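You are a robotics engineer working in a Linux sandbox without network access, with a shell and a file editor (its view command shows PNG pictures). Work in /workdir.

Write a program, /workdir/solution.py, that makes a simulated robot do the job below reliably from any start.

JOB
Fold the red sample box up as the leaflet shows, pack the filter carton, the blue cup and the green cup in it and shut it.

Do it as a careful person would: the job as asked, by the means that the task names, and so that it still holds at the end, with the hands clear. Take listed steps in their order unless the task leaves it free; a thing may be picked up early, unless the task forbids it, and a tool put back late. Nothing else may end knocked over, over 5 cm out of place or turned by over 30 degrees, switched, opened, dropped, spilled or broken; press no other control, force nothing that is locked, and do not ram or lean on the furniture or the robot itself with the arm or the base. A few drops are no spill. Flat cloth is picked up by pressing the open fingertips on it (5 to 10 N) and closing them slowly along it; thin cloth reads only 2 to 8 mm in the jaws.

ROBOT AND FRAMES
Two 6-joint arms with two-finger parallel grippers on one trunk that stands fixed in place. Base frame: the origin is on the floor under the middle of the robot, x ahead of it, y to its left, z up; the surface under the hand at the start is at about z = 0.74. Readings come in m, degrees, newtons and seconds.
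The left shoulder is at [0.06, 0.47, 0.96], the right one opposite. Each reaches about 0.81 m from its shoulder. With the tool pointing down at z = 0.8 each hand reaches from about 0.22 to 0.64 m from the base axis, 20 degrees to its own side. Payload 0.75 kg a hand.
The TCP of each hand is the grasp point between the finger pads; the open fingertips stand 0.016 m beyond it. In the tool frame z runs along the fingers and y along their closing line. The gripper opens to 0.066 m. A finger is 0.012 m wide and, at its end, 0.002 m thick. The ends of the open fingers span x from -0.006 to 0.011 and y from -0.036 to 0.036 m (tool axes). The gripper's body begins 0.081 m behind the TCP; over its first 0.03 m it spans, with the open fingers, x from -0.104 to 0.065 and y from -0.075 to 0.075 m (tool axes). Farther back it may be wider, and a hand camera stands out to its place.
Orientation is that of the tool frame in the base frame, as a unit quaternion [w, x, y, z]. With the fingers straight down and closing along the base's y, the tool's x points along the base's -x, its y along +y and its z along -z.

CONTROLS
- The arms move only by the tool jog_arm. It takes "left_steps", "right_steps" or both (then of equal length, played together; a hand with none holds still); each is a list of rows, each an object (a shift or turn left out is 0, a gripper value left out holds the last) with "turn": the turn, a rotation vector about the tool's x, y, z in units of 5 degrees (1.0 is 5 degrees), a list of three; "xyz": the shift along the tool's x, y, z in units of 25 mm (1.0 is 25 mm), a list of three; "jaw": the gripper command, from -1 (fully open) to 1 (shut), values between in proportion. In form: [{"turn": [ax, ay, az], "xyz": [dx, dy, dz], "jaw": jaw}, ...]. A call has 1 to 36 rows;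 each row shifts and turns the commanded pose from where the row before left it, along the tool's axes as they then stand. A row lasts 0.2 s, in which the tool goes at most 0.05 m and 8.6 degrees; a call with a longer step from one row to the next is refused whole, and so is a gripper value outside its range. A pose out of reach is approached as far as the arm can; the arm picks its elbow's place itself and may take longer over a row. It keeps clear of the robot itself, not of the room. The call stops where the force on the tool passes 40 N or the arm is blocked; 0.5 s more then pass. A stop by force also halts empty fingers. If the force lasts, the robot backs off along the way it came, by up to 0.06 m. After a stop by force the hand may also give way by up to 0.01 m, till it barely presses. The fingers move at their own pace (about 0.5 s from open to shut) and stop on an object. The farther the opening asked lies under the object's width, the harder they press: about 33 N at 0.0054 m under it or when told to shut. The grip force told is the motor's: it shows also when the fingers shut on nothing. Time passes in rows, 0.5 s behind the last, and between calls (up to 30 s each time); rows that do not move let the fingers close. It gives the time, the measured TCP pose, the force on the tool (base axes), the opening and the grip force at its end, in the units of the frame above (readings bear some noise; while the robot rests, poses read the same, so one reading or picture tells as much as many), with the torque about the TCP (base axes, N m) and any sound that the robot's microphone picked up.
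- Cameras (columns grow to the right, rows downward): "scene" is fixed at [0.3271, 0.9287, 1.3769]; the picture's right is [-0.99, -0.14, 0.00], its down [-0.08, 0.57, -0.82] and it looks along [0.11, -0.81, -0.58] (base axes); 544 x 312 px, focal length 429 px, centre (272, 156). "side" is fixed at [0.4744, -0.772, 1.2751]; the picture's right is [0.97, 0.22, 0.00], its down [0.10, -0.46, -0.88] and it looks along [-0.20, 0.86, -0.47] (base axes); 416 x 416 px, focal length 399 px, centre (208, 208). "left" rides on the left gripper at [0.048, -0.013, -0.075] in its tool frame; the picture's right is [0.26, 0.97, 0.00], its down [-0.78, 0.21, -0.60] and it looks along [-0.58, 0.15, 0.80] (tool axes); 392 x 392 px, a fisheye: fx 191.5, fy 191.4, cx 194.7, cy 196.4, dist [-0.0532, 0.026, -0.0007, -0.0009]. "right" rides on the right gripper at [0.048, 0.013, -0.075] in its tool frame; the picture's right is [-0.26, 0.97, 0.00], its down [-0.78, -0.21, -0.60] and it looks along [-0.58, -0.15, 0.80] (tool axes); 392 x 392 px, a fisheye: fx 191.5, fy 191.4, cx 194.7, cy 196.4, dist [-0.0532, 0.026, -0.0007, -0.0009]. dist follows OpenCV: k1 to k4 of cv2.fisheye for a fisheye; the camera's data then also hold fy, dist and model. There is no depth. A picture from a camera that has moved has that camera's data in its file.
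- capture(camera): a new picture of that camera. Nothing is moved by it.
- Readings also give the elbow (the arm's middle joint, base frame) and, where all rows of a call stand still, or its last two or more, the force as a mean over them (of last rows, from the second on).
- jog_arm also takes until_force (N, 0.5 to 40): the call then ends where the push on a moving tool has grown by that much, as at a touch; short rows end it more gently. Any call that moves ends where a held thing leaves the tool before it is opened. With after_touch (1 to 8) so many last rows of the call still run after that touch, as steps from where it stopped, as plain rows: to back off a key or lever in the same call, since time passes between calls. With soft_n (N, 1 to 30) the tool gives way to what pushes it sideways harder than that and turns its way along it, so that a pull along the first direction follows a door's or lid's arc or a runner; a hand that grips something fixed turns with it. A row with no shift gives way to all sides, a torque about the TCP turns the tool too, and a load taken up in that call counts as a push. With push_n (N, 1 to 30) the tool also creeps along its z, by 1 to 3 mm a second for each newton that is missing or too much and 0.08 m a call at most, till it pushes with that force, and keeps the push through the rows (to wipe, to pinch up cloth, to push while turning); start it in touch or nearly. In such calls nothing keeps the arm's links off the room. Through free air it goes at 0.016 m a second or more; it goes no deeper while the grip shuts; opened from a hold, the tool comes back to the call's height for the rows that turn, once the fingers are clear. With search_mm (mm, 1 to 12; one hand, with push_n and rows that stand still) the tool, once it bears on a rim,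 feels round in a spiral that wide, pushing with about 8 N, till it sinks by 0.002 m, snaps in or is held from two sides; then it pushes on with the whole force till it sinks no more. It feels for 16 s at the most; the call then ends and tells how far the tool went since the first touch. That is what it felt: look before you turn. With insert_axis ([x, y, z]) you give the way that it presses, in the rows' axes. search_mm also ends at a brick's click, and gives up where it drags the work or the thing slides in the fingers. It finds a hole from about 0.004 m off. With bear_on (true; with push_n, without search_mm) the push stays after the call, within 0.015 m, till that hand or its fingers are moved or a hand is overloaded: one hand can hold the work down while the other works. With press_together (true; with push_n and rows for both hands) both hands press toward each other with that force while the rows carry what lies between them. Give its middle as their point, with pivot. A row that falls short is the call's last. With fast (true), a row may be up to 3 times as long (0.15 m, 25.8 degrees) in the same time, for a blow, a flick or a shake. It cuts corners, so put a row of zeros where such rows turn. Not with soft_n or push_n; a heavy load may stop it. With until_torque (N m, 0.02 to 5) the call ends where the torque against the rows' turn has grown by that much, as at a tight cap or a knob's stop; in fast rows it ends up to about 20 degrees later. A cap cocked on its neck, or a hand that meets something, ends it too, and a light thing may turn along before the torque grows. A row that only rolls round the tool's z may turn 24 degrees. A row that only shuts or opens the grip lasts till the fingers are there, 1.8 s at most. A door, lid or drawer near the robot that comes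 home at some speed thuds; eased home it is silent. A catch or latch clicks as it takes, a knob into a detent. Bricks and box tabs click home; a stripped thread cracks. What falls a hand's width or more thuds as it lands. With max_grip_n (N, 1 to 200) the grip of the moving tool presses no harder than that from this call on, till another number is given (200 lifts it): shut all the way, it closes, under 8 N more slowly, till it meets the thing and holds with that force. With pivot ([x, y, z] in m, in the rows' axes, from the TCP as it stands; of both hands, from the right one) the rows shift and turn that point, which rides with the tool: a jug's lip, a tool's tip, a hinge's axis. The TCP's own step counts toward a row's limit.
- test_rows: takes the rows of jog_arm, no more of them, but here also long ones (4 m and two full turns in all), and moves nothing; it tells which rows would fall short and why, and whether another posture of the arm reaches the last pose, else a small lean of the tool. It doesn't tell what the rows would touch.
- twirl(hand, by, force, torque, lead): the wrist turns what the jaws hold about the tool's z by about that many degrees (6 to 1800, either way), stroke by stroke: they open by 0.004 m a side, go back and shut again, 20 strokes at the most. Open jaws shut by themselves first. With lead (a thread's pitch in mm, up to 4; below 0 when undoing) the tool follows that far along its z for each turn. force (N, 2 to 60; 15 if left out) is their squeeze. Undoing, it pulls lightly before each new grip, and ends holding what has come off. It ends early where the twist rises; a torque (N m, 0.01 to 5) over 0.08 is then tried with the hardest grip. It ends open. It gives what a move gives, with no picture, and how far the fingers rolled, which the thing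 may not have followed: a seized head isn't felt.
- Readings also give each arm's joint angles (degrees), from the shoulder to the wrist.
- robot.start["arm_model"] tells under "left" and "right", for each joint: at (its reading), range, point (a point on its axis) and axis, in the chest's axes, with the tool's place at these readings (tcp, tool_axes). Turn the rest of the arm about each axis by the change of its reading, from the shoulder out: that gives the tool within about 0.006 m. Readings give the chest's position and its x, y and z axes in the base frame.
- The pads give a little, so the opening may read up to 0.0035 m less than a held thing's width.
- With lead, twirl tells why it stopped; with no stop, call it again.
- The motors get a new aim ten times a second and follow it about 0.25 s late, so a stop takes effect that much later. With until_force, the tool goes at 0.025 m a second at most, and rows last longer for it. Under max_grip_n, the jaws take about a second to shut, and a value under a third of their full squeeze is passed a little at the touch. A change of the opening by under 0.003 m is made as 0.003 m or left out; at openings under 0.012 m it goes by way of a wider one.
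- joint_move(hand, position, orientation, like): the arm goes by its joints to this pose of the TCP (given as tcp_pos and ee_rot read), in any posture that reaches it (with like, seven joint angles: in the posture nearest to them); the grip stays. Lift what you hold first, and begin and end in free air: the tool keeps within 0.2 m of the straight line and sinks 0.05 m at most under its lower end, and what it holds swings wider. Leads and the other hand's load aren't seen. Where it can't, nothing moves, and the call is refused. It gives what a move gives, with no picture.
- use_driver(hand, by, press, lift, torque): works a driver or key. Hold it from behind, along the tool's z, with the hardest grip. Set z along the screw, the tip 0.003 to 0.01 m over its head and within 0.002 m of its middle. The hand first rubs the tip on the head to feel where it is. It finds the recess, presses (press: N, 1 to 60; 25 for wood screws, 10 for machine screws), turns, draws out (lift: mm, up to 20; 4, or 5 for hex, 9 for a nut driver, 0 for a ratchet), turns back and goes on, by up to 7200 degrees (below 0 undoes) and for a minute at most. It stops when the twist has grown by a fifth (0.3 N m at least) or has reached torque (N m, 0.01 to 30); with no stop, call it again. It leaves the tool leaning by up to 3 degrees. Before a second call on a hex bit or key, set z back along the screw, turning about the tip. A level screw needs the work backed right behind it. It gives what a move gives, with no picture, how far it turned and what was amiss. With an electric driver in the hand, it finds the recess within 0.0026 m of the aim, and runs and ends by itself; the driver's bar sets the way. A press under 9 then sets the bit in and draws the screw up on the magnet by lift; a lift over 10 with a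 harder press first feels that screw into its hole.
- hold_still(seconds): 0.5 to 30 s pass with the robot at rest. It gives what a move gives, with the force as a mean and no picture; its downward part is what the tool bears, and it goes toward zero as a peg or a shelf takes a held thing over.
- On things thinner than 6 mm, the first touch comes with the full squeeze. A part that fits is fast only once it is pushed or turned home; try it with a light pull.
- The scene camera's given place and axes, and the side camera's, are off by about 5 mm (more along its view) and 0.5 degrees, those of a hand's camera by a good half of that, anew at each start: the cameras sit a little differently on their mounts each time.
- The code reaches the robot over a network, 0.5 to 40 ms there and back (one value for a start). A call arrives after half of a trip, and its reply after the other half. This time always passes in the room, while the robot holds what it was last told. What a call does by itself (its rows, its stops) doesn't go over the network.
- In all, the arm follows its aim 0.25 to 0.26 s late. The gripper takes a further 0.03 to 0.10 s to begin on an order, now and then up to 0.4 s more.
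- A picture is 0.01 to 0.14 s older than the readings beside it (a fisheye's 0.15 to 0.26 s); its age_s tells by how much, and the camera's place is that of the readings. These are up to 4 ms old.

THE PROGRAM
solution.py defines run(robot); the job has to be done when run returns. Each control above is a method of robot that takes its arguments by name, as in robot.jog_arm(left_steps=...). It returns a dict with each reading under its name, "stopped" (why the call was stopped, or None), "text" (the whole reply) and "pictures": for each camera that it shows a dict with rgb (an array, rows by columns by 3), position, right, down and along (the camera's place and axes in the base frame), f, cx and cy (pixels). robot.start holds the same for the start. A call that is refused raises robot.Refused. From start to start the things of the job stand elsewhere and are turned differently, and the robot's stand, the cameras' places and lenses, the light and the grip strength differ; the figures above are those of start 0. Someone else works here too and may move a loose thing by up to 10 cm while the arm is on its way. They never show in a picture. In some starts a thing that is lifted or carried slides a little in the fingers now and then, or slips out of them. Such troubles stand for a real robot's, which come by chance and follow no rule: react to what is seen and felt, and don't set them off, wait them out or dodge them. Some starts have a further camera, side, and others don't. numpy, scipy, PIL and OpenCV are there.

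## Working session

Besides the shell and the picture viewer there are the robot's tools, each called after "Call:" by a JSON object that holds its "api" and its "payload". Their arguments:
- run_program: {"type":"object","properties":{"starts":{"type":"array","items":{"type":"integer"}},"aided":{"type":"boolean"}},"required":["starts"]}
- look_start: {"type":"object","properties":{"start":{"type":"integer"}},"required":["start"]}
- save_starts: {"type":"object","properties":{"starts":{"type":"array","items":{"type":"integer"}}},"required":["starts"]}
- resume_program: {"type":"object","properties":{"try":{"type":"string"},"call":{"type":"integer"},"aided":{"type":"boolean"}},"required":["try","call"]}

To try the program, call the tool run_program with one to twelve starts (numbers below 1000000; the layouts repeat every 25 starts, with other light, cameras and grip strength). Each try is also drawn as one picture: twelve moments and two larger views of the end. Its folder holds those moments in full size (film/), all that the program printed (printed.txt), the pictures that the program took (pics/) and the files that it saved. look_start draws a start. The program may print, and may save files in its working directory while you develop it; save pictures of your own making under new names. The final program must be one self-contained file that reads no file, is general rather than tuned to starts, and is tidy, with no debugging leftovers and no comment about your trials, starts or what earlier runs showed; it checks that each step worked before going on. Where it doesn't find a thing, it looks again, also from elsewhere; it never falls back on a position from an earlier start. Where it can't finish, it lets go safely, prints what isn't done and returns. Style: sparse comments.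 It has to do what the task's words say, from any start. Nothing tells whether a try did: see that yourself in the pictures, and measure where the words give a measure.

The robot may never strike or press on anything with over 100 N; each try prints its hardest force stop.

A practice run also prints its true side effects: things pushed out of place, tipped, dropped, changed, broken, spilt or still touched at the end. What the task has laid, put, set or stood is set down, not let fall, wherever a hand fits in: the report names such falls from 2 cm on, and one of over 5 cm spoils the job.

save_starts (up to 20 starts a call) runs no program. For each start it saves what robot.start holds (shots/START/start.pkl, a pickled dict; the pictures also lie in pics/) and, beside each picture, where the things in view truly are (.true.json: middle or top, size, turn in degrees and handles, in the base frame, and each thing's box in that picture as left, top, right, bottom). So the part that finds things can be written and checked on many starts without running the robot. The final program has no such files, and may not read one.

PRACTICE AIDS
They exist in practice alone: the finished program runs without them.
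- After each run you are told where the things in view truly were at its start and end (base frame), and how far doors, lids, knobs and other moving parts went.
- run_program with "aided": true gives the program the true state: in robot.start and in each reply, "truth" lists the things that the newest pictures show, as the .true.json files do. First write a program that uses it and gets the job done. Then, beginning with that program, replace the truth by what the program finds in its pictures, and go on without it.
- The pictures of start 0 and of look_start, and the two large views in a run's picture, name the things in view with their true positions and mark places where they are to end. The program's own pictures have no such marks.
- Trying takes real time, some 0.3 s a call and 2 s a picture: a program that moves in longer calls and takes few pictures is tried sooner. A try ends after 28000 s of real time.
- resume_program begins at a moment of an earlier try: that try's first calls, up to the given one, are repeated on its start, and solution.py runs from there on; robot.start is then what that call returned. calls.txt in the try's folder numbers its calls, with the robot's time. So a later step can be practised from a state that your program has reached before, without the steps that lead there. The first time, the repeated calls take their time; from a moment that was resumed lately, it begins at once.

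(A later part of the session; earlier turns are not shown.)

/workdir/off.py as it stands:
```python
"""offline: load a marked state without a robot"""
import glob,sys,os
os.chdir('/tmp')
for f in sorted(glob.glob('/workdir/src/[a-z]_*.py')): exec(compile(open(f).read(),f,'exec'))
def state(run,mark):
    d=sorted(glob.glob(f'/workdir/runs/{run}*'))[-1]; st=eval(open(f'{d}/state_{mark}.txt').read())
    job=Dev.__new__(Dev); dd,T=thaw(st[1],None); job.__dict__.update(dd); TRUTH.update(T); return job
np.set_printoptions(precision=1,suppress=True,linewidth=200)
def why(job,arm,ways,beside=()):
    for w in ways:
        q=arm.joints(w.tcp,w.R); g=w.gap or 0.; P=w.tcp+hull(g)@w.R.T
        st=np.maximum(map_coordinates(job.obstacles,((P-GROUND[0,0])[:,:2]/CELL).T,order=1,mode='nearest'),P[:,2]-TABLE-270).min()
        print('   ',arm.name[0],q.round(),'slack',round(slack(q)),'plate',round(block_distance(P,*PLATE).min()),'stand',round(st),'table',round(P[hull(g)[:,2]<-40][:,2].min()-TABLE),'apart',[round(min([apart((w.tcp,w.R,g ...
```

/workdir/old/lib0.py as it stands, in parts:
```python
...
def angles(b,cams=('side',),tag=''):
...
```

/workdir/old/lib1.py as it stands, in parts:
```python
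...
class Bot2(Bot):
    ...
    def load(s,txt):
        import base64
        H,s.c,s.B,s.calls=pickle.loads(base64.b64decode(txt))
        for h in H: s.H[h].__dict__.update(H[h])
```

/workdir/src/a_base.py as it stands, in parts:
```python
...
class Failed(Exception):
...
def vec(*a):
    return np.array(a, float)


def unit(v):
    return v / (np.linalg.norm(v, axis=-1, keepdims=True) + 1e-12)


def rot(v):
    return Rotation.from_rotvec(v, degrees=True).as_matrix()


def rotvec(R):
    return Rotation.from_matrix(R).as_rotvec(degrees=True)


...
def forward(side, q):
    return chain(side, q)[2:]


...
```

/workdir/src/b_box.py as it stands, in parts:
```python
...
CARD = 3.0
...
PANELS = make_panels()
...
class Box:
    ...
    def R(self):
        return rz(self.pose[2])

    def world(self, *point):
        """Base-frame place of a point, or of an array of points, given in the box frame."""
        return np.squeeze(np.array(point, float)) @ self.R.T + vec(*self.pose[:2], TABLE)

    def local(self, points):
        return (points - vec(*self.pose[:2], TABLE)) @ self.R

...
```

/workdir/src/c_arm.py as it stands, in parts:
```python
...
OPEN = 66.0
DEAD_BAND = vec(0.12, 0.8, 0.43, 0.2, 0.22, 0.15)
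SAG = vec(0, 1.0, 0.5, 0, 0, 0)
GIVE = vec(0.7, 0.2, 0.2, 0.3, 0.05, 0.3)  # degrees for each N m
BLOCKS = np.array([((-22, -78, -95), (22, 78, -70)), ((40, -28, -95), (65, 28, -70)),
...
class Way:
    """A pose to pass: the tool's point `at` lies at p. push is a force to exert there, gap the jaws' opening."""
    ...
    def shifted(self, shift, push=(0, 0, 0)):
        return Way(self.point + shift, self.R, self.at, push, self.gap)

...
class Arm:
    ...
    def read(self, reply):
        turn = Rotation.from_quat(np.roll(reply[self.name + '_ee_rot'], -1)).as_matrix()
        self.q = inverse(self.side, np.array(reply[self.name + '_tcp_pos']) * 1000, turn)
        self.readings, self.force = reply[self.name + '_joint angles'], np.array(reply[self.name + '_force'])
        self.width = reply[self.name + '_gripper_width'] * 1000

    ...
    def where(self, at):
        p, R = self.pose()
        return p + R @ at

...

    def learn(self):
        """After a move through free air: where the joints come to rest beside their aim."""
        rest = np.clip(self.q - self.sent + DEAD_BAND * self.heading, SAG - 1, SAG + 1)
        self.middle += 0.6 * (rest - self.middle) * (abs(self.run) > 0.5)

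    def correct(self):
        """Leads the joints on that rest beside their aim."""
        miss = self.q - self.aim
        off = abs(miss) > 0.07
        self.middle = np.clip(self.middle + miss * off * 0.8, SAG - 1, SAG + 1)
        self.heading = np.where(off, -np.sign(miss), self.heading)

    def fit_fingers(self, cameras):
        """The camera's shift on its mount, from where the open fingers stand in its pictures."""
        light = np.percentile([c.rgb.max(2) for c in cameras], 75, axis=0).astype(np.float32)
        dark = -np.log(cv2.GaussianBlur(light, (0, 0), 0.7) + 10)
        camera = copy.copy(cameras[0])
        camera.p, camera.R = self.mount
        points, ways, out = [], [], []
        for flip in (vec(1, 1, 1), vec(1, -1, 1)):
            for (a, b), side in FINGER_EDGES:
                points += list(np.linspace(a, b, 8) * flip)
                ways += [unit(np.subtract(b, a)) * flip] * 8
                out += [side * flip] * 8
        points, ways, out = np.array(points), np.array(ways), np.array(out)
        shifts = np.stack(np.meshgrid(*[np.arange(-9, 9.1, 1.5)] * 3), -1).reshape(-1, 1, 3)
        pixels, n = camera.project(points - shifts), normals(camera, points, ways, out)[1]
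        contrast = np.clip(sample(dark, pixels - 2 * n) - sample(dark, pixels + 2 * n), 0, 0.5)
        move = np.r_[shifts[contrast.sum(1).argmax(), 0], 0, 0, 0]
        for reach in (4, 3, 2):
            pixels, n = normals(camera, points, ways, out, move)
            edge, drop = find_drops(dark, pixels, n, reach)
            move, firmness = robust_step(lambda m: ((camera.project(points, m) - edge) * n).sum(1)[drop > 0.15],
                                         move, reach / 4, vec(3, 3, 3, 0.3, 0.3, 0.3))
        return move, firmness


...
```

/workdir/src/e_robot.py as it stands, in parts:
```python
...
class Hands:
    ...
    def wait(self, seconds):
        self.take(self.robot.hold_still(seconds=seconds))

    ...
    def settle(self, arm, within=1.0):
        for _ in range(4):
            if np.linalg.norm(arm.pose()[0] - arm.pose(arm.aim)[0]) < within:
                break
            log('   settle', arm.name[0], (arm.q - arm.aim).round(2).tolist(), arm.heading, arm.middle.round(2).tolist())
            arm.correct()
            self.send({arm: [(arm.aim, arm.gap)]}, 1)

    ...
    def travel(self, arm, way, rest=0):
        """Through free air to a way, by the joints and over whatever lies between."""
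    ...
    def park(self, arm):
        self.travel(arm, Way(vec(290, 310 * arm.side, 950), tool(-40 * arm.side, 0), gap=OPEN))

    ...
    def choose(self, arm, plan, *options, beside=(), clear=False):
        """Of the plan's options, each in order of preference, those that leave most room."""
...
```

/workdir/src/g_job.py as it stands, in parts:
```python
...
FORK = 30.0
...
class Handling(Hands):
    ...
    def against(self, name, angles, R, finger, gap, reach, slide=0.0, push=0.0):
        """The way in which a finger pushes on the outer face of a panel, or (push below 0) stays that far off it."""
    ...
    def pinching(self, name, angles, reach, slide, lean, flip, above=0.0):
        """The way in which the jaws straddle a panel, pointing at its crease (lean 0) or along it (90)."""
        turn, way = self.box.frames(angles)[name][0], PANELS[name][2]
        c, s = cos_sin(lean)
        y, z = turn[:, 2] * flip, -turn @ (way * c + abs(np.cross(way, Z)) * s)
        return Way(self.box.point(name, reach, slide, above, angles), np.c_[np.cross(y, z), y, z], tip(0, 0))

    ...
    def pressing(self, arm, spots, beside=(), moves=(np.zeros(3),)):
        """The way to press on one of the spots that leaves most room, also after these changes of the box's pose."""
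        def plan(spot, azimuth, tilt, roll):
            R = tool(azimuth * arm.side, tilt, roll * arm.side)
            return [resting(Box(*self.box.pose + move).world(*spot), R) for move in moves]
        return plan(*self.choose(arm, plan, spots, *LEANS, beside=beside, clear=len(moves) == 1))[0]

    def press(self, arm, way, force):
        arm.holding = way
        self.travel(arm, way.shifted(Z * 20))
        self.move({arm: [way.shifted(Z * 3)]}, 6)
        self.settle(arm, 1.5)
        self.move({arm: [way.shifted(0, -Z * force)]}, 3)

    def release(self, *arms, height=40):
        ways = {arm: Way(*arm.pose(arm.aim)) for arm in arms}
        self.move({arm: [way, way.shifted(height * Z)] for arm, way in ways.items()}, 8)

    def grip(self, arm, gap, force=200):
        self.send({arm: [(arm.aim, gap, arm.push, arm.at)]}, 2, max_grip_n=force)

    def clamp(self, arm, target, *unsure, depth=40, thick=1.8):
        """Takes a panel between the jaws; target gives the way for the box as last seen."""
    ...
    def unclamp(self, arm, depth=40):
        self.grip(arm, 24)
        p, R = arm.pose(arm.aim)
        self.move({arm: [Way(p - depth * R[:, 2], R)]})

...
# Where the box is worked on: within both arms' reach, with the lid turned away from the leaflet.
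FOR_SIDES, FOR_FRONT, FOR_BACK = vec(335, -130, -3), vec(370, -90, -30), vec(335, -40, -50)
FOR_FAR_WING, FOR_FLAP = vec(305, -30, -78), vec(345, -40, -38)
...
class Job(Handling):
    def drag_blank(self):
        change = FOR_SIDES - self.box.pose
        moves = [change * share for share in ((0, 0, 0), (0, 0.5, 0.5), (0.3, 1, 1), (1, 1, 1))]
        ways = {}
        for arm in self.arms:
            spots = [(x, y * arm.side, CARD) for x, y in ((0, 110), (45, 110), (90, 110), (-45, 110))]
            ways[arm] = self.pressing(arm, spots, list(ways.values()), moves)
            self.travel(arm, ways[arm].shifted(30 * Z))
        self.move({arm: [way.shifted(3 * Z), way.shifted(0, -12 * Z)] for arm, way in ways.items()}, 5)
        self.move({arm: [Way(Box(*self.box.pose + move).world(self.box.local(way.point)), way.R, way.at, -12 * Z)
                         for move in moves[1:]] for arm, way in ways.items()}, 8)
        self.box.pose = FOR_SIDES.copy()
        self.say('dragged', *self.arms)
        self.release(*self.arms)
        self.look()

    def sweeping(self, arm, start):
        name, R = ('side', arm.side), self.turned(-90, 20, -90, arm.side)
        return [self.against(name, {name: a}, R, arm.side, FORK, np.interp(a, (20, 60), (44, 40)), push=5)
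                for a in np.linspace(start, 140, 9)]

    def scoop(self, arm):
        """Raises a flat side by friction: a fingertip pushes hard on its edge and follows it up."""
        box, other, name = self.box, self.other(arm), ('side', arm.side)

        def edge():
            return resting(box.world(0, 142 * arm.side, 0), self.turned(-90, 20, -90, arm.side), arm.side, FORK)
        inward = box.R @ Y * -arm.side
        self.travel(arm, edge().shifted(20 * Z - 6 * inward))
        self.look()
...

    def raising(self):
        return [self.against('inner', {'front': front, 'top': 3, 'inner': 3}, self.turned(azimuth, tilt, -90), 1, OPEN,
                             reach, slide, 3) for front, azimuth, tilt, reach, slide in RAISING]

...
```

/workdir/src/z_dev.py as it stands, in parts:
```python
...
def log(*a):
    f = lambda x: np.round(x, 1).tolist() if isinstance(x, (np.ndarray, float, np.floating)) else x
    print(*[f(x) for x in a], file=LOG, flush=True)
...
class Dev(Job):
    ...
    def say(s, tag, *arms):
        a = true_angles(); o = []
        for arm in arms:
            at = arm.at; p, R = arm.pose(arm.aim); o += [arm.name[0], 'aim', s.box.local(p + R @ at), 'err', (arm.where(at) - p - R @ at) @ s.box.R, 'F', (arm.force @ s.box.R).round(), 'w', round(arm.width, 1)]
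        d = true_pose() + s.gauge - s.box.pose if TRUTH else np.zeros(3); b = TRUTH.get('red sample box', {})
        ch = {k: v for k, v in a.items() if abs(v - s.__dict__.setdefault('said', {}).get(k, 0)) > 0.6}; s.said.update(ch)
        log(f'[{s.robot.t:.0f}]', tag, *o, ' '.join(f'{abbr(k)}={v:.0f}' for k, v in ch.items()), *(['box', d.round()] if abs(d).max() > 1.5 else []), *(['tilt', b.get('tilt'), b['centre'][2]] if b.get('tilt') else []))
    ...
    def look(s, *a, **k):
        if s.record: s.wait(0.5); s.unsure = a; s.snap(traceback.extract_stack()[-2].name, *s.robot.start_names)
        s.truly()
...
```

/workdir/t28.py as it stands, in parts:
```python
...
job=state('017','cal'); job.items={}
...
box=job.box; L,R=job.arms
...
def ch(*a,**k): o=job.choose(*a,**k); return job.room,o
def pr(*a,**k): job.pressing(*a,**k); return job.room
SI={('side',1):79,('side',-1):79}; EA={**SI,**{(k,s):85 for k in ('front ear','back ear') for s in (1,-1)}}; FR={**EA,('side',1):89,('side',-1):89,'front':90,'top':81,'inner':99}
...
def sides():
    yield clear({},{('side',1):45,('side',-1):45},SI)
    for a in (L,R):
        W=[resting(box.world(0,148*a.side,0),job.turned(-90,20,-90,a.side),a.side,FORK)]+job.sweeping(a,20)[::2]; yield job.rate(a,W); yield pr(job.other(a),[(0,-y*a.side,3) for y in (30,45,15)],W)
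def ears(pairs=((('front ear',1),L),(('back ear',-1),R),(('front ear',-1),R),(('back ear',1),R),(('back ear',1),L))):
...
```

```bash
cd /workdir && cat > t34.py <<'E'
from off import *
np.set_printoptions(precision=2,linewidth=220)
E=[]
for st in (2,18,7):
    D=pickle.load(open(f'/workdir/runs/062_start{st}/D.pkl','rb')); d=[x for x in D if x[0]==1]; q,sent,aim,h,run=(np.array([x[k] for x in d]) for k in range(3,8)); E.append(q-aim)
E=np.array(E); print([np.corrcoef(E[0,:,j],E[1,:,j])[0,1].round(2) for j in range(6)], [np.corrcoef(E[0,1:,j],E[0,:-1,j])[0,1].round(2) for j in range(6)])
step=np.diff(aim,axis=0,prepend=aim[:1])
for i in range(7,28): print(i%7,*[f'| {aim[i,j]:7.2f} {step[i,j]:6.2f} {E[0,i,j]:5.2f} {E[1,i,j]:5.2f} {E[2,i,j]:5.2f}' for j in (0,2,4,5)])
for j in range(6):
    best=[]
    for P in np.exp(np.linspace(np.log(.1),np.log(40),6000)):
        A=np.c_[np.ones(70),h[:,j],np.cos(2*np.pi*sent[:,j]/P),np.sin(2*np.pi*sent[:,j]/P)]; y=E[2,:,j]; best.append(((y-A@np.linalg.lstsq(A,y,rcond=None)[0]).std(),P))
    print(j,E[2,:,j].std().round(2),np.array(min(best)))
E
python3 t34.py
```

```text
[np.float64(0.12), np.float64(0.5), np.float64(0.4), np.float64(0.57), np.float64(0.38), np.float64(0.38)] [np.float64(0.09), np.float64(0.31), np.float64(0.26), np.float64(0.22), np.float64(0.27), np.float64(0.1)]
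0 |  -49.87   4.35  0.15  0.12  0.03 |   96.95  -7.78 -0.19 -0.02 -0.26 |   31.12 -13.19  0.14 -0.31  0.31 |  -97.77 -204.00  0.07 -0.10 -0.01
1 |  -49.94  -0.08  0.07  0.20 -0.02 |   92.38  -4.57 -0.21 -0.42  0.25 |   36.65   5.53  0.15  0.47 -0.17 |  -97.23   0.54 -0.51 -0.03 -0.80
2 |  -49.66   0.28 -0.06  0.09  0.08 |   87.64  -4.74 -0.04 -0.19  0.21 |   37.30   0.65 -0.09  0.17 -0.29 |  -96.75   0.48 -0.23  0.06 -0.24
3 |  -50.96  -1.30  0.09  0.15  0.05 |   94.66   7.03  0.14  0.04 -0.17 |   35.07  -2.24 -0.25  0.15  0.22 |  -98.95  -2.20  0.30  0.27  0.40
4 |  -49.30   1.66  0.09  0.18  0.12 |   93.94  -0.73 -0.12 -0.08  0.07 |   35.29   0.22  0.22  0.13  0.03 |  -96.40   2.54  0.05  0.23  0.27
5 |  -49.98  -0.69  0.07 -0.03 -0.01 |   93.37  -0.57 -0.18 -0.24 -0.05 |   36.08   0.79  0.16  0.46  0.29 |  -97.35  -0.95 -0.07  0.10  0.11
6 |  -49.89   0.09  0.07 -0.18 -0.09 |   95.38   2.01  0.23  0.22  0.49 |   35.29  -0.79 -0.39 -0.10 -0.40 |  -97.30   0.05  0.30 -0.40  0.06
0 |  -44.88   5.01  0.03  0.02  0.16 |  105.53  10.15  0.04  0.11  0.08 |   27.14  -8.14 -0.13 -0.22 -0.25 |  -38.33  58.97 -0.41  0.19  0.16
1 |  -44.30   0.57  0.14 -0.02  0.05 |  105.37  -0.17 -0.31 -0.11 -0.15 |   27.65   0.51  0.35 -0.01  0.06 |  -37.83   0.50  0.59  0.11  0.04
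2 |  -45.11  -0.81  0.08  0.12  0.04 |  104.96  -0.41  0.09 -0.16  0.07 |   26.67  -0.98 -0.25  0.07 -0.07 |  -38.16  -0.33  0.41  0.50  0.58
3 |  -44.46   0.65 -0.01  0.11  0.04 |  105.29   0.33  0.10 -0.19 -0.26 |   27.29   0.62 -0.08 -0.07  0.09 |  -37.65   0.51 -0.07  0.59  0.36
4 |  -44.86  -0.40  0.17  0.10  0.17 |  107.43   2.14 -0.28  0.11 -0.25 |   26.05  -1.24  0.30 -0.20  0.28 |  -36.71   0.94  0.35  0.37  0.47
5 |  -42.69   2.17  0.14  0.06  0.18 |  110.12   2.69 -0.06  0.29 -0.30 |   27.55   1.49  0.02 -0.43  0.43 |  -34.29   2.42  0.54  0.87  0.08
6 |  -44.55  -1.87 -0.03 -0.09  0.04 |  104.48  -5.64  0.03 -0.04  0.01 |   28.12   0.58  0.18  0.08 -0.03 |  -38.97  -4.68 -0.08 -0.18  0.22
0 |  -56.07 -11.52  0.09  0.03  0.03 |  100.53  -3.95  0.08 -0.12  0.25 |   51.28  23.15 -0.15  0.05 -0.27 |   61.51 100.48  0.26 -0.09  0.17
1 |  -59.59  -3.51  0.18  0.16 -0.01 |  103.19   2.66  0.04 -0.06  0.09 |   49.32  -1.95 -0.19 -0.09 -0.27 |   57.17  -4.33  0.38  0.37  0.15
2 |  -55.32   4.26 -0.01  0.18  0.04 |  103.73   0.54  0.01  0.07  0.18 |   48.47  -0.85 -0.01 -0.27 -0.26 |   61.95   4.78  0.10  0.31  0.25
3 |  -55.38  -0.06  0.09  0.24  0.10 |  102.65  -1.08  0.33 -0.17  0.22 |   49.25   0.78 -0.51 -0.04  0.13 |   62.00   0.05  0.44  0.61  0.27
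4 |  -56.44  -1.06  0.07  0.05  0.16 |  104.34   1.69 -0.13 -0.07 -0.16 |   48.19  -1.05 -0.16 -0.09  0.05 |   60.61  -1.39  0.36  0.10  0.40
5 |  -57.61  -1.17  0.40  0.07  0.08 |  109.30   4.96  0.08 -0.09  0.02 |   44.88  -3.31 -0.30 -0.24 -0.09 |   58.66  -1.95  0.84 -0.11  0.12
6 |  -56.84   0.77  0.17 -0.02  0.03 |  104.75  -4.55 -0.06  0.25  0.20 |   47.92   3.04  0.08 -0.21 -0.09 |   60.10   1.44  0.46  0.12  0.18
0 0.09 [0.08 1.42]
1 0.15 [ 0.12 25.09]
2 0.23 [0.19 0.14]
3 0.23 [0.18 0.13]
4 0.25 [ 0.23 40.  ]
5 0.27 [0.24 0.24]
```

```bash
cd /workdir && cat > t35.py <<'E'
from off import *
np.set_printoptions(precision=2,linewidth=220)
for st in (2,18,7):
  for sd in (1,-1):
    D=pickle.load(open(f'/workdir/runs/062_start{st}/D.pkl','rb')); d=[x for x in D if x[0]==sd]; q,sent,aim,h,run=(np.array([x[k] for x in d]) for k in range(3,8))
    e=np.array([np.r_[forward(sd,a)[0]-forward(sd,b)[0],rotvec(forward(sd,a)[1]@forward(sd,b)[1].T)] for a,b in zip(q,aim)])
    print(st,sd,e.mean(0),e.std(0),'auto',np.array([np.corrcoef(e[1:,j],e[:-1,j])[0,1] for j in range(6)]))
print(np.corrcoef((q-aim).T))
E
python3 t35.py; grep -m3 -A12 -n "jog_arm" runs/062_start7/calls.txt | head -20 | cut -c1-250
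```

```text
2 1 [ 0.47  0.34 -0.92  0.01 -0.04 -0.08] [0.65 0.65 1.18 0.18 0.18 0.17] auto [-0.    0.26  0.53  0.38  0.43  0.23]
2 -1 [ 0.62 -0.22  1.04  0.03 -0.25  0.02] [0.82 0.82 1.46 0.19 0.22 0.15] auto [-0.    0.07  0.01  0.16  0.03 -0.12]
18 1 [ 0.45  0.15 -0.81  0.02 -0.08 -0.07] [0.77 0.62 1.24 0.18 0.19 0.15] auto [0.32 0.37 0.43 0.3  0.35 0.36]
18 -1 [ 0.7  -0.1   0.99 -0.03 -0.25  0.05] [0.63 0.95 1.62 0.2  0.19 0.14] auto [ 0.17  0.1  -0.09  0.24  0.15 -0.05]
7 1 [ 0.3   0.47 -0.89  0.04 -0.05 -0.09] [0.68 0.78 1.37 0.17 0.18 0.18] auto [0.12 0.04 0.34 0.24 0.22 0.42]
7 -1 [ 0.6  -0.26  1.25  0.02 -0.24  0.01] [0.87 0.83 1.62 0.22 0.26 0.16] auto [ 0.03  0.33 -0.14  0.08  0.05  0.16]
[[ 1.    0.04 -0.15 -0.56 -0.05  0.62]
 [ 0.04  1.   -0.15 -0.    0.08 -0.03]
 [-0.15 -0.15  1.    0.08 -0.5  -0.14]
 [-0.56 -0.    0.08  1.   -0.06 -0.79]
 [-0.05  0.08 -0.5  -0.06  1.   -0.02]
 [ 0.62 -0.03 -0.14 -0.79 -0.02  1.  ]]
2:2 4.0 s jog_arm
3-3 4.8 s joint_move
4:4 6.7 s jog_arm
5:5 11.0 s jog_arm
6-6 14.3 s jog_arm
7-7 16.1 s jog_arm
8-8 17.6 s jog_arm
9-9 18.4 s jog_arm
10-10 19.4 s jog_arm
11-11 20.5 s jog_arm
12-12 22.0 s jog_arm
13-13 23.5 s jog_arm
14-14 30.4 s jog_arm
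15-15 36.6 s jog_arm
16-16 38.1 s jog_arm
17-17 39.6 s jog_arm
```

```bash
cd /workdir && python3 - <<'E'
p='src/c_arm.py'; s=open(p).read()
a=s.index('    def learn(self)'); b=s.index('    def fit_fingers')
s=s[:a]+'''    def learn(self):
        """After a move through free air: where the joints come to rest beside their aim."""
        rest = np.clip(self.q - self.sent + DEAD_BAND * self.heading, SAG - 1, SAG + 1)
        self.middle += 0.3 * (rest - self.middle) * (abs(self.run) > 0.5)

    def correct(self):
        """Leads the joints on that rest beside their aim, and lets friction hold the others."""
        miss = self.q - self.aim
        off = abs(miss) > CLOSE_ENOUGH
        self.middle = np.clip(self.middle + miss * off * 0.35, SAG - 1, SAG + 1)
        self.heading = -np.sign(miss) * off

'''+s[b:]
s=s.replace("GIVE = vec(","CLOSE_ENOUGH = vec(0.07, 0.08, 0.1, 0.3, 0.17, 0.5)\nGIVE = vec(")
open(p,'w').write(s)
p='src/e_robot.py'; s=open(p).read()
s=s.replace('''            log('   settle', arm.name[0], (arm.q - arm.aim).round(2).tolist(), arm.heading, arm.middle.round(2).tolist())
''','')
open(p,'w').write(s)

p='src/g_job.py'; s=open(p).read()
a=s.index('    def scoop(self'); b=s.index('    def raising(self)')
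s=s[:a]+'''    def prising(self, name, slide, flip):
        """Ways in which one fingertip stands just inside a crease, and the jaws span the flat panel and turn it up."""
        _, at, way, _ = PANELS[name]
        outward = self.box.R @ way
        level = np.c_[np.cross(outward * flip, -Z), outward * flip, -Z]
        foot = self.box.world(at + abs(np.cross(way, Z)) * slide - 6 * way + Z * CARD / 2)
        return [Way(foot, rot(np.cross(outward, Z) * turn) @ level, vec(5, -flip * 29, 16.2), gap=59.0)
                for turn in (-2.4, 10, 22, 34)]

    def prise(self, name):
        """Lifts a side off the table by the friction of a finger on its cut edge."""
        def plan(arm):
            option = self.choose(arm, lambda *o: self.prising(name, *o), (0, -25, 25), (1, -1))
            return self.room, arm, option
        _, arm, option = max(map(plan, self.arms), key=lambda plan: plan[0])
        self.park(self.other(arm))
        self.travel(arm, self.prising(name, *option)[0].shifted(25 * Z))
        self.look()
        ways = self.prising(name, *option)
        self.move({arm: [ways[0].shifted(4 * Z)]}, 6)
        self.settle(arm)
        self.move({arm: [ways[0].shifted(0, -18 * Z)]}, 3)
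        self.say('pressed', arm)
        self.grip(arm, 0, 10)
        self.say('spanned', arm)
        for way in ways:
            way.gap = None
        self.move({arm: [way.shifted(0, -18 * Z) for way in ways[1:]]})
        self.say('lifted', arm)
        self.wait(5)
        self.move({arm: [ways[2].shifted(0, -18 * Z)]})
        self.grip(arm, OPEN)
        self.move({arm: [ways[2], ways[2].shifted(-50 * ways[2].R[:, 2])]})
        self.box.angles[name] = 18.0
        self.look(name)
        self.say('prised')

    def fold_side(self, arm):
        name, other = ('side', arm.side), self.other(arm)
        if self.box.angles[name] < 10:
            self.prise(name)
        if self.box.angles[name] < 10:
            raise Failed('the side slipped off the fingertip')
        self.park(arm)
        spots = [(0, y * other.side, CARD) for y in (30, 45, 15)]
        self.press(other, self.pressing(other, spots, self.sweeping(arm, 20)[::2]), 15)
        self.travel(arm, self.sweeping(arm, self.box.angles[name])[0].shifted(self.box.R @ Y * 25 * arm.side))
        self.look(name)
        ways = self.sweeping(arm, self.box.angles[name])
        self.move({arm: [ways[0].shifted(-3 * Z)] + ways[1:]}, 5)
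        self.say('over', arm)
        self.wait(10)
        self.move({arm: [self.against(name, {name: a}, ways[0].R, arm.side, FORK, reach, push=push)
                         for a, reach, push in ((120, 40, 0), (100, 40, 0), (80, 40, -8), (80, 80, -10))]}, 8)
        self.release(other, height=60)
        self.box.angles[name] = 79.0
        self.look(name)

    def ear_twisting(self, name, lean, flip):
        return [self.pinching(name, {name: a}, 38, 3 * name[1], lean * name[1], flip)
                for a in np.linspace(self.box.angles[name], 146, 9)]

    def fold_ear(self, name):
        def plan(arm):
            other, far = self.other(arm), 1 if name[0] == 'front ear' else -1
            option = self.choose(arm, lambda *o: self.ear_twisting(name, *o)[::2], (90, 70, 55), (1, -1))
            room = self.room
            spots = [(x * far, y * other.side, CARD) for x, y in ((20, 35), (0, 45), (95, 40), (95, 10), (20, 10))]
            hold = self.pressing(other, spots, self.ear_twisting(name, *option)[::2])
            return min(room, self.room), arm, option, hold
        _, arm, option, hold = max(map(plan, self.arms), key=lambda plan: plan[0])
        other = self.other(arm)
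        self.park(arm)
        self.press(other, hold, 15)
        self.clamp(arm, lambda: self.ear_twisting(name, *option)[0], ('side', name[1]), name)
        ways = self.ear_twisting(name, *option)
        self.move({arm: ways[1:]})
        self.say('over', arm, other)
        self.wait(10)
        self.move({arm: ways[-2:-5:-1]})
        self.unclamp(arm)
        self.release(other, height=60)
        self.box.angles[name] = 85.0
        self.look(name)

'''+s[b:]
s=s.replace('''        self.move({arm: [Way(Box(*self.box.pose + move).world(self.box.local(way.point)), way.R, way.at, -12 * Z)
                         for move in moves[1:]] for arm, way in ways.items()}, 8)
''','''        paths = {}
        for arm, way in ways.items():
            points = np.array([Box(*self.box.pose + move).world(self.box.local(way.point)) for move in moves])
            paths[arm] = [Way(b, way.R, way.at, 5 * unit(b - a) - 9 * Z) for a, b in zip(points, points[1:])]
        self.move(paths, 8)
        self.move({arm: [path[-1].shifted(path[-1].point - arm.where(path[-1].at), path[-1].push)]
                   for arm, path in paths.items()}, 4)
''').replace("way.shifted(0, -12 * Z)] for arm, way in ways.items()}, 5)","way.shifted(0, -9 * Z)] for arm, way in ways.items()}, 5)")
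open(p,'w').write(s)
E
grep -n "def twist" -A22 old/g_job_056.py | head -40
cat > t31.py <<'E'
from t28 import *
for p in ((335,-130,-3),(345,-150,-5),(330,-110,0),(335,-130,-15),(320,-130,-3)):
    at(p,{}); print(p)
    for sd in (1,-1): print('  side',sd,[ch(a,lambda *o:job.prising(('side',sd),*o),(0,-25,25),(1,-1)) for a in job.arms])
    at(p,SI)
    for name in (('front ear', 1), ('back ear', 1), ('back ear', -1), ('front ear', -1)):
        out=[]
        for a in job.arms:
            r,o=ch(a,lambda *o:job.ear_twisting(name,*o)[::2],(90,70,55),(1,-1)); far=1 if name[0]=='front ear' else -1
            out+=[a.name,round(r),o,round(pr(job.other(a),[(x*far,-y*a.side,3) for x,y in ((20,35),(0,45),(95,40),(95,10),(20,10))],job.ear_twisting(name,*o)[::2]))]
        print('  ',name,out)
E
python3 t31.py
```

```text
123:    def twist(self, arm, name, reach, slide, end, flip):
124-        def at(angle):
125-            return self.pinching(name, {name: angle}, reach, slide, end, flip, None)
126-        self.clamp(arm, lambda: at(self.box.angles[name]))
127-        self.say('shut', arm)
128-        self.move({arm: [at(a) for a in range(10, 146, 15)]})
129-        self.say('over', arm, self.other(arm))
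130-        self.wait(10)
131-        self.move({arm: [at(a) for a in range(130, 80, -15)]})
132-        self.unclamp(arm)
133-        self.say('out', arm)
134-
135-    def fold_ear(self, arm, kind):
136-        other, far = self.other(arm), 1 if kind == 'front ear' else -1
137-
138-        def wall():
139-            name = ('side', other.side)
140-            R = rot(self.box.R @ Y * 10 * far) @ self.turned(-90, 90 - self.box.angles[name], -90, other.side)
141-            return Way(self.box.point(name, 28, 38 * far), R, tip(0, 0))
142-        self.clamp(other, wall)
143-        self.twist(arm, (kind, arm.side), 38, 3, arm.side, -1)
144-        self.unclamp(other)
145-
(335, -130, -3)
  side 1 [(np.float64(-41.379999999999995), [0, 1]), (np.float64(20.02849821370316), [0, 1])]
  side -1 [(np.float64(-41.379999999999995), [0, 1]), (30, [0, -1])]
   ('front ear', 1) ['left', 16, [90, 1], 28, 'right', 15, [90, -1], -2]
   ('back ear', 1) ['left', -41, [90, -1], 19, 'right', -27, [90, 1], 6]
   ('back ear', -1) ['left', -41, [90, -1], 4, 'right', 30, [90, 1], 20]
   ('front ear', -1) ['left', -41, [90, 1], 18, 'right', 15, [90, -1], 14]
(345, -150, -5)
  side 1 [(np.float64(-41.379999999999995), [0, 1]), (np.float64(19.566175997529278), [0, 1])]
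  side -1 [(np.float64(-41.379999999999995), [0, 1]), (30, [0, 1])]
   ('front ear', 1) ['left', 13, [90, 1], 27, 'right', 25, [90, -1], -6]
   ('back ear', 1) ['left', -41, [90, -1], 19, 'right', -4, [90, 1], 6]
   ('back ear', -1) ['left', -41, [90, -1], 9, 'right', 30, [90, 1], 13]
   ('front ear', -1) ['left', -41, [90, 1], 18, 'right', 14, [90, -1], 14]
(330, -110, 0)
  side 1 [(np.float64(-41.379999999999995), [0, 1]), (np.float64(17.73809992170738), [-25, 1])]
  side -1 [(np.float64(-41.379999999999995), [0, 1]), (30, [0, -1])]
   ('front ear', 1) ['left', 15, [90, 1], 28, 'right', 14, [90, -1], 6]
   ('back ear', 1) ['left', -1, [90, -1], 17, 'right', -41, [90, 1], 4]
   ('back ear', -1) ['left', -41, [90, -1], 6, 'right', 30, [90, 1], 20]
   ('front ear', -1) ['left', -41, [90, 1], 22, 'right', 15, [90, -1], 20]
(335, -130, -15)
  side 1 [(np.float64(-41.379999999999995), [0, 1]), (np.float64(11.37846390102473), [25, 1])]
  side -1 [(np.float64(-41.379999999999995), [0, 1]), (30, [0, -1])]
   ('front ear', 1) ['left', 21, [90, 1], 27, 'right', 27, [90, -1], -23]
   ('back ear', 1) ['left', -41, [90, -1], 15, 'right', -18, [90, 1], 6]
   ('back ear', -1) ['left', -41, [90, -1], 6, 'right', 30, [90, 1], 19]
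   ('front ear', -1) ['left', -41, [90, 1], 26, 'right', 0, [90, -1], 16]
(320, -130, -3)
  side 1 [(np.float64(-41.379999999999995), [0, 1]), (np.float64(19.881417771027657), [25, 1])]
  side -1 [(np.float64(-41.379999999999995), [0, 1]), (30, [0, -1])]
   ('front ear', 1) ['left', 15, [90, 1], 29, 'right', 14, [90, -1], -3]
   ('back ear', 1) ['left', -41, [90, -1], 19, 'right', -4, [90, 1], 6]
   ('back ear', -1) ['left', -41, [90, -1], 6, 'right', 30, [90, 1], 20]
   ('front ear', -1) ['left', -41, [90, 1], 18, 'right', 8, [90, -1], 18]
```

```bash
cd /workdir && sed -i 's/(90,70,55)/(90,105,75,118)/; s/for p in ((335,-130,-3).*/for p in ((335,-130,-3),(325,-120,-3),(330,-110,-8),(320,-110,-5),(335,-115,0)):/' t31.py && sed -i 's/print(p)/print(p,np.round(list(sides())))/' t31.py && sed -i 's/W=\[resting(box.world(0,148\*a.side,0),job.turned(-90,20,-90,a.side),a.side,FORK)\]+job.sweeping(a,20)\[::2\]/W=job.sweeping(a,15)[::2]; W=[W[0].shifted(box.R@Y*25*a.side)]+W/' t28.py && python3 t31.py | sed 's/np.float64//g; s/\(\.[0-9]\)[0-9]*/\1/g'
```

```text
(335, -130, -3) [20. 19. 30. 20. 20.]
  side 1 [((-41.3), [0, 1]), ((20.0), [0, 1])]
  side -1 [((-41.3), [0, 1]), (30, [0, -1])]
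   ('front ear', 1) ['left', 28, [105, 1], 30, 'right', 15, [90, -1], -2]
   ('back ear', 1) ['left', 6, [105, -1], 30, 'right', -27, [90, 1], 6]
   ('back ear', -1) ['left', -41, [90, -1], 4, 'right', 30, [90, 1], 20]
   ('front ear', -1) ['left', -41, [90, 1], 18, 'right', 15, [90, -1], 14]
(325, -120, -3) [14. 24. 30. 18. 25.]
  side 1 [((-41.3), [0, 1]), ((18.1), [0, 1])]
  side -1 [((-41.3), [0, 1]), (30, [0, -1])]
   ('front ear', 1) ['left', 21, [105, 1], 30, 'right', 14, [90, -1], 0]
   ('back ear', 1) ['left', 15, [105, -1], 30, 'right', -41, [90, 1], 6]
   ('back ear', -1) ['left', -41, [90, -1], 6, 'right', 30, [90, 1], 20]
   ('front ear', -1) ['left', -41, [90, 1], 18, 'right', 12, [90, -1], 19]
(330, -110, -8) [19.  6. 30. 11. 24.]
  side 1 [((-41.3), [0, 1]), ((13.0), [0, 1])]
  side -1 [((-41.3), [0, 1]), (30, [0, -1])]
   ('front ear', 1) ['left', 30, [105, 1], 30, 'right', 20, [90, -1], -3]
   ('back ear', 1) ['left', 10, [105, -1], 30, 'right', -41, [90, 1], 6]
   ('back ear', -1) ['left', -41, [90, -1], 6, 'right', 30, [90, 1], 21]
   ('front ear', -1) ['left', -41, [90, 1], 19, 'right', 5, [90, -1], 16]
(320, -110, -5) [14. 19. 30. 14. 28.]
  side 1 [((-41.3), [0, 1]), ((15.1), [0, 1])]
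  side -1 [((-41.3), [0, 1]), (30, [0, -1])]
   ('front ear', 1) ['left', 20, [105, 1], 30, 'right', 14, [90, -1], 2]
   ('back ear', 1) ['left', 17, [105, -1], 30, 'right', -41, [90, 1], 6]
   ('back ear', -1) ['left', -41, [90, -1], 6, 'right', 30, [90, 1], 19]
   ('front ear', -1) ['left', -41, [90, 1], 18, 'right', 5, [90, -1], 18]
(335, -115, 0) [ 0. 17. 30. 24. 25.]
  side 1 [((-41.3), [0, 1]), ((18.6), [-25, 1])]
  side -1 [((-41.3), [0, 1]), (30, [0, 1])]
   ('front ear', 1) ['left', 23, [105, 1], 30, 'right', 14, [90, -1], 2]
   ('back ear', 1) ['left', 17, [105, -1], 30, 'right', -41, [90, 1], 6]
   ('back ear', -1) ['left', -41, [90, -1], 6, 'right', 30, [90, 1], 20]
   ('front ear', -1) ['left', -41, [90, 1], 22, 'right', 15, [90, -1], 20]
```

```bash
cd /workdir && python3 - <<'E'
p='src/g_job.py'; s=open(p).read()
s=s.replace('''        def plan(arm):
            option = self.choose(arm, lambda *o: self.prising(name, *o), (0, -25, 25), (1, -1))
            return self.room, arm, option
        _, arm, option = max(map(plan, self.arms), key=lambda plan: plan[0])
        self.park(self.other(arm))
''','''        arm = self.right
        option = self.choose(arm, lambda *o: self.prising(name, *o), (0, -25, 25), (1, -1))
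        self.park(self.left)
''')
a=s.index('        def plan(arm):\n            other, far'); b=s.index('        self.park(arm)\n        self.press(other, hold, 15)')
s=s[:a]+'''        arm, other = self.arms[::name[1]]
        option = self.choose(arm, lambda *o: self.ear_twisting(name, *o)[::2], (90, 105, 75, 118), (1, -1))
        far = 1 if name[0] == 'front ear' else -1
        spots = [(x * far, y * other.side, CARD) for x, y in ((20, 35), (0, 45), (95, 40), (95, 10), (20, 10))]
        hold = self.pressing(other, spots, self.ear_twisting(name, *option)[::2])
'''+s[b:]
s=s.replace("vec(335, -130, -3)","vec(327, -124, -3)")
open(p,'w').write(s)
E
./go 9 061_start1 3 | tail -1; grep "MARK 3" runs/061_start1/log.txt runs/061_start18/log.txt; cat mk
```

```text
runs/061_start18 MARK 3 86
runs/061_start1/log.txt:MARK 3 87
runs/061_start18/log.txt:MARK 3 86
#!/bin/bash
# ./mk test.py [run mark]
cd /workdir; cat src/[a-z]_*.py > solution.py
if [ -n "$2" ]; then d=$(ls -d runs/$2* | tail -1); echo "STATE=$(cat $d/state_$3.txt); STAGE='$3'" >> solution.py; echo $d $(grep "MARK $3 " $d/log.txt); else echo "STATE=None; STAGE=None" >> solution.py; fi
cat $1 >> solution.py; python3 -m py_compile solution.py
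```

```bash
cd /workdir && sed -i 's#d=$(ls -d runs/$2\* | tail -1)#d=$(ls -d runs/$2 runs/$2_* 2>/dev/null| head -1)#' mk && sed -i 's#for d in /workdir/runs/$n\*; do#for d in $(ls -d /workdir/runs/$n /workdir/runs/${n}_* 2>/dev/null); do#' L && ./go 9 061_start1 3
```

```text
runs/061_start1 MARK 3 87
```

Call:
{"api": "resume_program", "payload": {"try": "061_start1", "call": 87, "aided": true}}

```text
start 1: the program ran to its end; ended at 609 s after 286 calls; force stops 0; side effects: none; picture: runs/063_start1/film.png
truly, at the start (base frame, m): red sample box middle [0.368, -0.151, 0.741], turned -58.0 degrees; filter carton middle [0.369, 0.102, 0.755], turned -177.0 degrees; red sample box inside top [0.369, -0.15, 0.743], turned -58.0 degrees; blue cup middle [0.602, -0.297, 0.756], turned -9.0 degrees; green cup middle [0.466, -0.361, 0.754], turned -52.0 degrees; red sample box left side middle [0.307, -0.052, 0.741], turned to 0.0 degrees (shut 90.0, open 0.0); red sample box left back ear middle [0.382, -0.006, 0.741], turned to 0.0 degrees (shut 90.0, open 0.0); red sample box left front ear middle [0.23, -0.099, 0.741], turned to -0.0 degrees (shut 90.0, open 0.0); red sample box right front ear middle [0.352, -0.297, 0.741], turned to -0.0 degrees (shut 90.0, open 0.0); red sample box right side middle [0.429, -0.25, 0.741], turned to 0.0 degrees (shut 90.0, open 0.0); red sample box left lid wing middle [0.462, 0.03, 0.741], turned to 0.0 degrees (shut 90.0, open 0.0); red sample box back wall middle [0.443, -0.104, 0.741], turned to -0.0 degrees (shut 90.0, open 0.0); red sample box front wall middle [0.292, -0.198, 0.741], turned to -0.0 degrees (shut 90.0, open 0.0); red sample box wall top middle [0.268, -0.212, 0.741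], turned to -0.0 degrees (shut 90.0, open 0.0); red sample box right back ear middle [0.504, -0.204, 0.741], turned to 0.0 degrees (shut 90.0, open 0.0); red sample box inner wall middle [0.245, -0.227, 0.741], turned to -0.0 degrees (shut 90.0, open 0.0)
truly, at the end (base frame, m): red sample box middle [0.348, -0.115, 0.742], turned -91.0 degrees; filter carton middle [0.338, 0.301, 0.755], turned 180.0 degrees; red sample box inside top [0.349, -0.115, 0.743], turned -91.0 degrees; blue cup middle [0.405, -0.508, 0.756], turned 24.0 degrees; green cup middle [0.318, -0.489, 0.754], turned -66.0 degrees; red sample box right front ear middle [0.284, -0.179, 0.769], turned to 86.9 degrees (shut 90.0, open 0.0); red sample box left back ear middle [0.431, -0.033, 0.771], turned to 41.5 degrees (shut 90.0, open 0.0); red sample box back wall middle [0.437, -0.117, 0.742], turned to -0.0 degrees (shut 90.0, open 0.0); red sample box right side middle [0.346, -0.209, 0.766], turned to 83.8 degrees (shut 90.0, open 0.0); red sample box front wall middle [0.259, -0.113, 0.742], turned to 0.0 degrees (shut 90.0, open 0.0); red sample box wall top middle [0.231, -0.112, 0.742], turned to -0.2 degrees (shut 90.0, open 0.0); red sample box left side middle [0.35, -0.015, 0.764], turned to 68.4 degrees (shut 90.0, open 0.0); red sample box lid middle [0.52, -0.119, 0.742], turned to 0.0 degrees (shut 90.0, open 0.0); red sample box right back ear middle [0.409, -0.183, 0.769], turned to 86.0 degrees (shut 90.0, open 0.0); red sample box left lid wing middle [0.525, -0.014, 0.742], turned to 0.6 degrees (shut 90.0, open 0.0); red sample box inner wall middle [0.204, -0.112, 0.741], turned to -0.1 degrees (shut 90.0, open 0.0)
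truly, parts that move: red sample box left side turns from 90 (shut) to 0 (open) degrees: 0 at the start, 0 to 140.4 on the way, 68.4 at the end; red sample box left back ear turns from 90 (shut) to 0 (open) degrees: 0 at the start, -12.2 to 145.1 on the way, 41.5 at the end; red sample box left front ear turns from 90 (shut) to 0 (open) degrees: -0 at the start, -12.3 to 145.2 on the way, 72.2 at the end; red sample box right front ear turns from 90 (shut) to 0 (open) degrees: -0 at the start, -15.2 to 146.2 on the way, 86.9 at the end; red sample box right side turns from 90 (shut) to 0 (open) degrees: 0 at the start, 0 to 141.8 on the way, 83.8 at the end; red sample box left lid wing turns from 90 (shut) to 0 (open) degrees: 0 at the start, 0 to 0.7 on the way, 0.6 at the end; red sample box back wall turns from 90 (shut) to 0 (open) degrees: -0 at the start, -0 to 2.7 on the way, -0 at the end; red sample box front wall turns from 90 (shut) to 0 (open) degrees: -0 at the start, -0 to 0.7 on the way, 0 at the end
```

```bash
cd /workdir; W=230 ./L | head -70
```

```text
== 063_start1
STEP 3 bring the blank within reach
choice left [(45, 110, 3.0), -50, 25, 0] 28.7
choice right [(90, -110, 3.0), -75, 15, 0] 30
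[150] dragged l aim [41.1, 108.6, 5.0] err [5.3, 2.5, 0.8] F [11.0, -7.0, 6.0] w 0.0 r aim [90.8, -111.0, 4.7] err [-2.0, 2.0, -0.5] F [5.0, 1.0, 1.0] w 0.0  box [9.0, -5.0, 5.0]
[153] done 
STEP 4 fold the left side
choice right [0, 1] 22.7
[170] pressed r aim [-0.0, 85.2, 3.0] err [-1.8, -0.6, -0.5] F [-3.0, -6.0, 24.0] w 59.2 
[176] spanned r aim [-0.0, 85.2, 3.0] err [-1.4, -1.3, -0.6] F [-3.0, -5.0, 26.0] w 55.4 
[178] lifted r aim [-0.0, 85.2, 3.0] err [-2.4, -4.0, -4.6] F [3.0, 3.0, 5.0] w 36.4 sL=10
[191] prised wL=1 sL=8
TROUBLE fold the left side the side slipped off the fingertip
align right
choice right [0, 1] 27.7
[214] pressed r aim [-0.0, 85.2, 3.0] err [0.1, -0.2, -0.3] F [0.0, 1.0, 20.0] w 59.2 
[220] spanned r aim [-0.0, 85.2, 3.0] err [0.2, -1.9, -0.4] F [-5.0, -7.0, 20.0] w 55.0 
[222] lifted r aim [-0.0, 85.2, 3.0] err [-0.4, -0.9, -2.1] F [8.0, 7.0, 4.0] w 45.4 sL=41 box [0.0, -3.0, 0.0]
[235] prised sL=20
choice right [(0, -45, 3.0), -100, 35, 90] 30
[257] over l aim [-0.0, 61.7, 28.6] err [1.6, 1.1, 1.1] F [-10.0, 23.0, 9.0] w 30.5 beL=-6 sL=139 feL=-6
[274] done beL=-1 sL=83 feL=-1
STEP 5 fold the right side
choice right [0, 1] 30
[295] pressed r aim [-0.0, -85.2, 3.0] err [-1.7, -1.2, -0.3] F [-4.0, -3.0, 24.0] w 58.9 
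[301] spanned r aim [-0.0, -85.2, 3.0] err [-1.7, 1.0, 0.0] F [-2.0, -1.0, 28.0] w 54.2 
[304] lifted r aim [0.0, -85.2, 3.0] err [-3.0, -0.9, -4.8] F [-0.0, 1.0, 7.0] w 36.5 sR=13 box [-1.0, -2.0, 0.0]
[316] prised sR=10 wR=1
TROUBLE fold the right side the side slipped off the fingertip
align right
choice right [0, 1] 30
[342] pressed r aim [-0.0, -85.2, 3.0] err [-0.6, -0.8, -0.0] F [-1.0, -1.0, 24.0] w 58.1 
[348] spanned r aim [-0.0, -85.2, 3.0] err [-0.6, 0.9, -0.1] F [-3.0, -3.0, 22.0] w 53.5 
[351] lifted r aim [-0.0, -85.2, 3.0] err [-1.1, -2.0, -2.4] F [-5.0, -4.0, 17.0] w 45.4 sR=47 front=1
[363] prised sR=24
choice left [(0, 30, 3.0), -25, 45, 0] 15.7
[389] over r aim [-0.0, -61.7, 28.6] err [0.8, -0.9, -0.6] F [-8.0, -10.0, 11.0] w 30.4 feR=-8 sR=139 beR=-7 front=0
[406] done feR=-1 sR=84 beR=-1
STEP 6 fold a front ear
choice left [105, 1] 30
choice right [(95, -40, 3.0), -75, 15, 0] 30
[431] clamped l aim [-99.0, 97.3, 46.7] err [0.5, -0.3, -0.9] F [9.0, -16.0, 0.0] w 1.8 
[438] over l aim [-29.3, 73.8, 32.8] err [-0.1, 0.4, -0.3] F [-6.0, 14.0, 2.0] w 1.8 r aim [95.0, -40.0, 4.4] err [0.3, -0.7, -0.6] F [-5.0, -4.0, 22.0] w 0.0 sL=82 feL=145
[458] done sL=83 feL=86
STEP 7 fold a back ear
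choice left [105, -1] 3.3
choice right [(-20, -35, 3.0), -100, 15, -90] 24.4
[481] clamped l aim [99.0, 97.2, 46.7] err [0.1, -0.2, -1.1] F [2.0, -2.0, -2.0] w 1.8 beL=0
[488] over l aim [29.3, 73.7, 32.7] err [-0.6, -1.0, -1.1] F [-8.0, 8.0, 2.0] w 1.8 r aim [-20.0, -36.0, 3.5] err [-0.5, -1.7, -0.7] F [-1.0, -3.0, 23.0] w 0.0 beL=145
[508] done beL=86
STEP 8 fold a back ear
choice right [90, 1] 30
choice left [(-20, 35, 3.0), -50, 25, 90] 10.7
[527] clamped r aim [103.3, -96.8, 46.2] err [-0.2, 0.4, -0.6] F [4.0, 1.0, -2.0] w 1.8 sL=84 feL=72
[534] over r aim [29.3, -73.1, 32.4] err [3.3, -1.2, -0.7] F [12.0, 8.0, -8.0] w 1.8 l aim [-20.5, 30.6, 3.8] err [-0.2, 0.8, 0.1] F [-3.0, 7.0, 21.0] w 0.0 beR=145
[555] done beR=86
STEP 9 fold a front ear
choice right [90, -1] 19.0
choice left [(95, 40, 3.0), -50, 35, 0] 11.2
[581] clamped r aim [-103.3, -96.7, 46.2] err [-0.1, -0.7, -1.3] F [-0.0, -0.0, 5.0] w 1.8 feR=0 beL=32 sL=68
[588] over r aim [-29.3, -73.0, 32.3] err [2.7, 1.1, -1.0] F [4.0, 3.0, 3.0] w 1.8 l aim [92.6, 40.3, 6.2] err [0.6, -1.8, 0.2] F [-1.0, 4.0, 19.0] w 0.0 feR=146 beL=33
[609] done feR=87 beL=42
END 373 608.6 real 228
```

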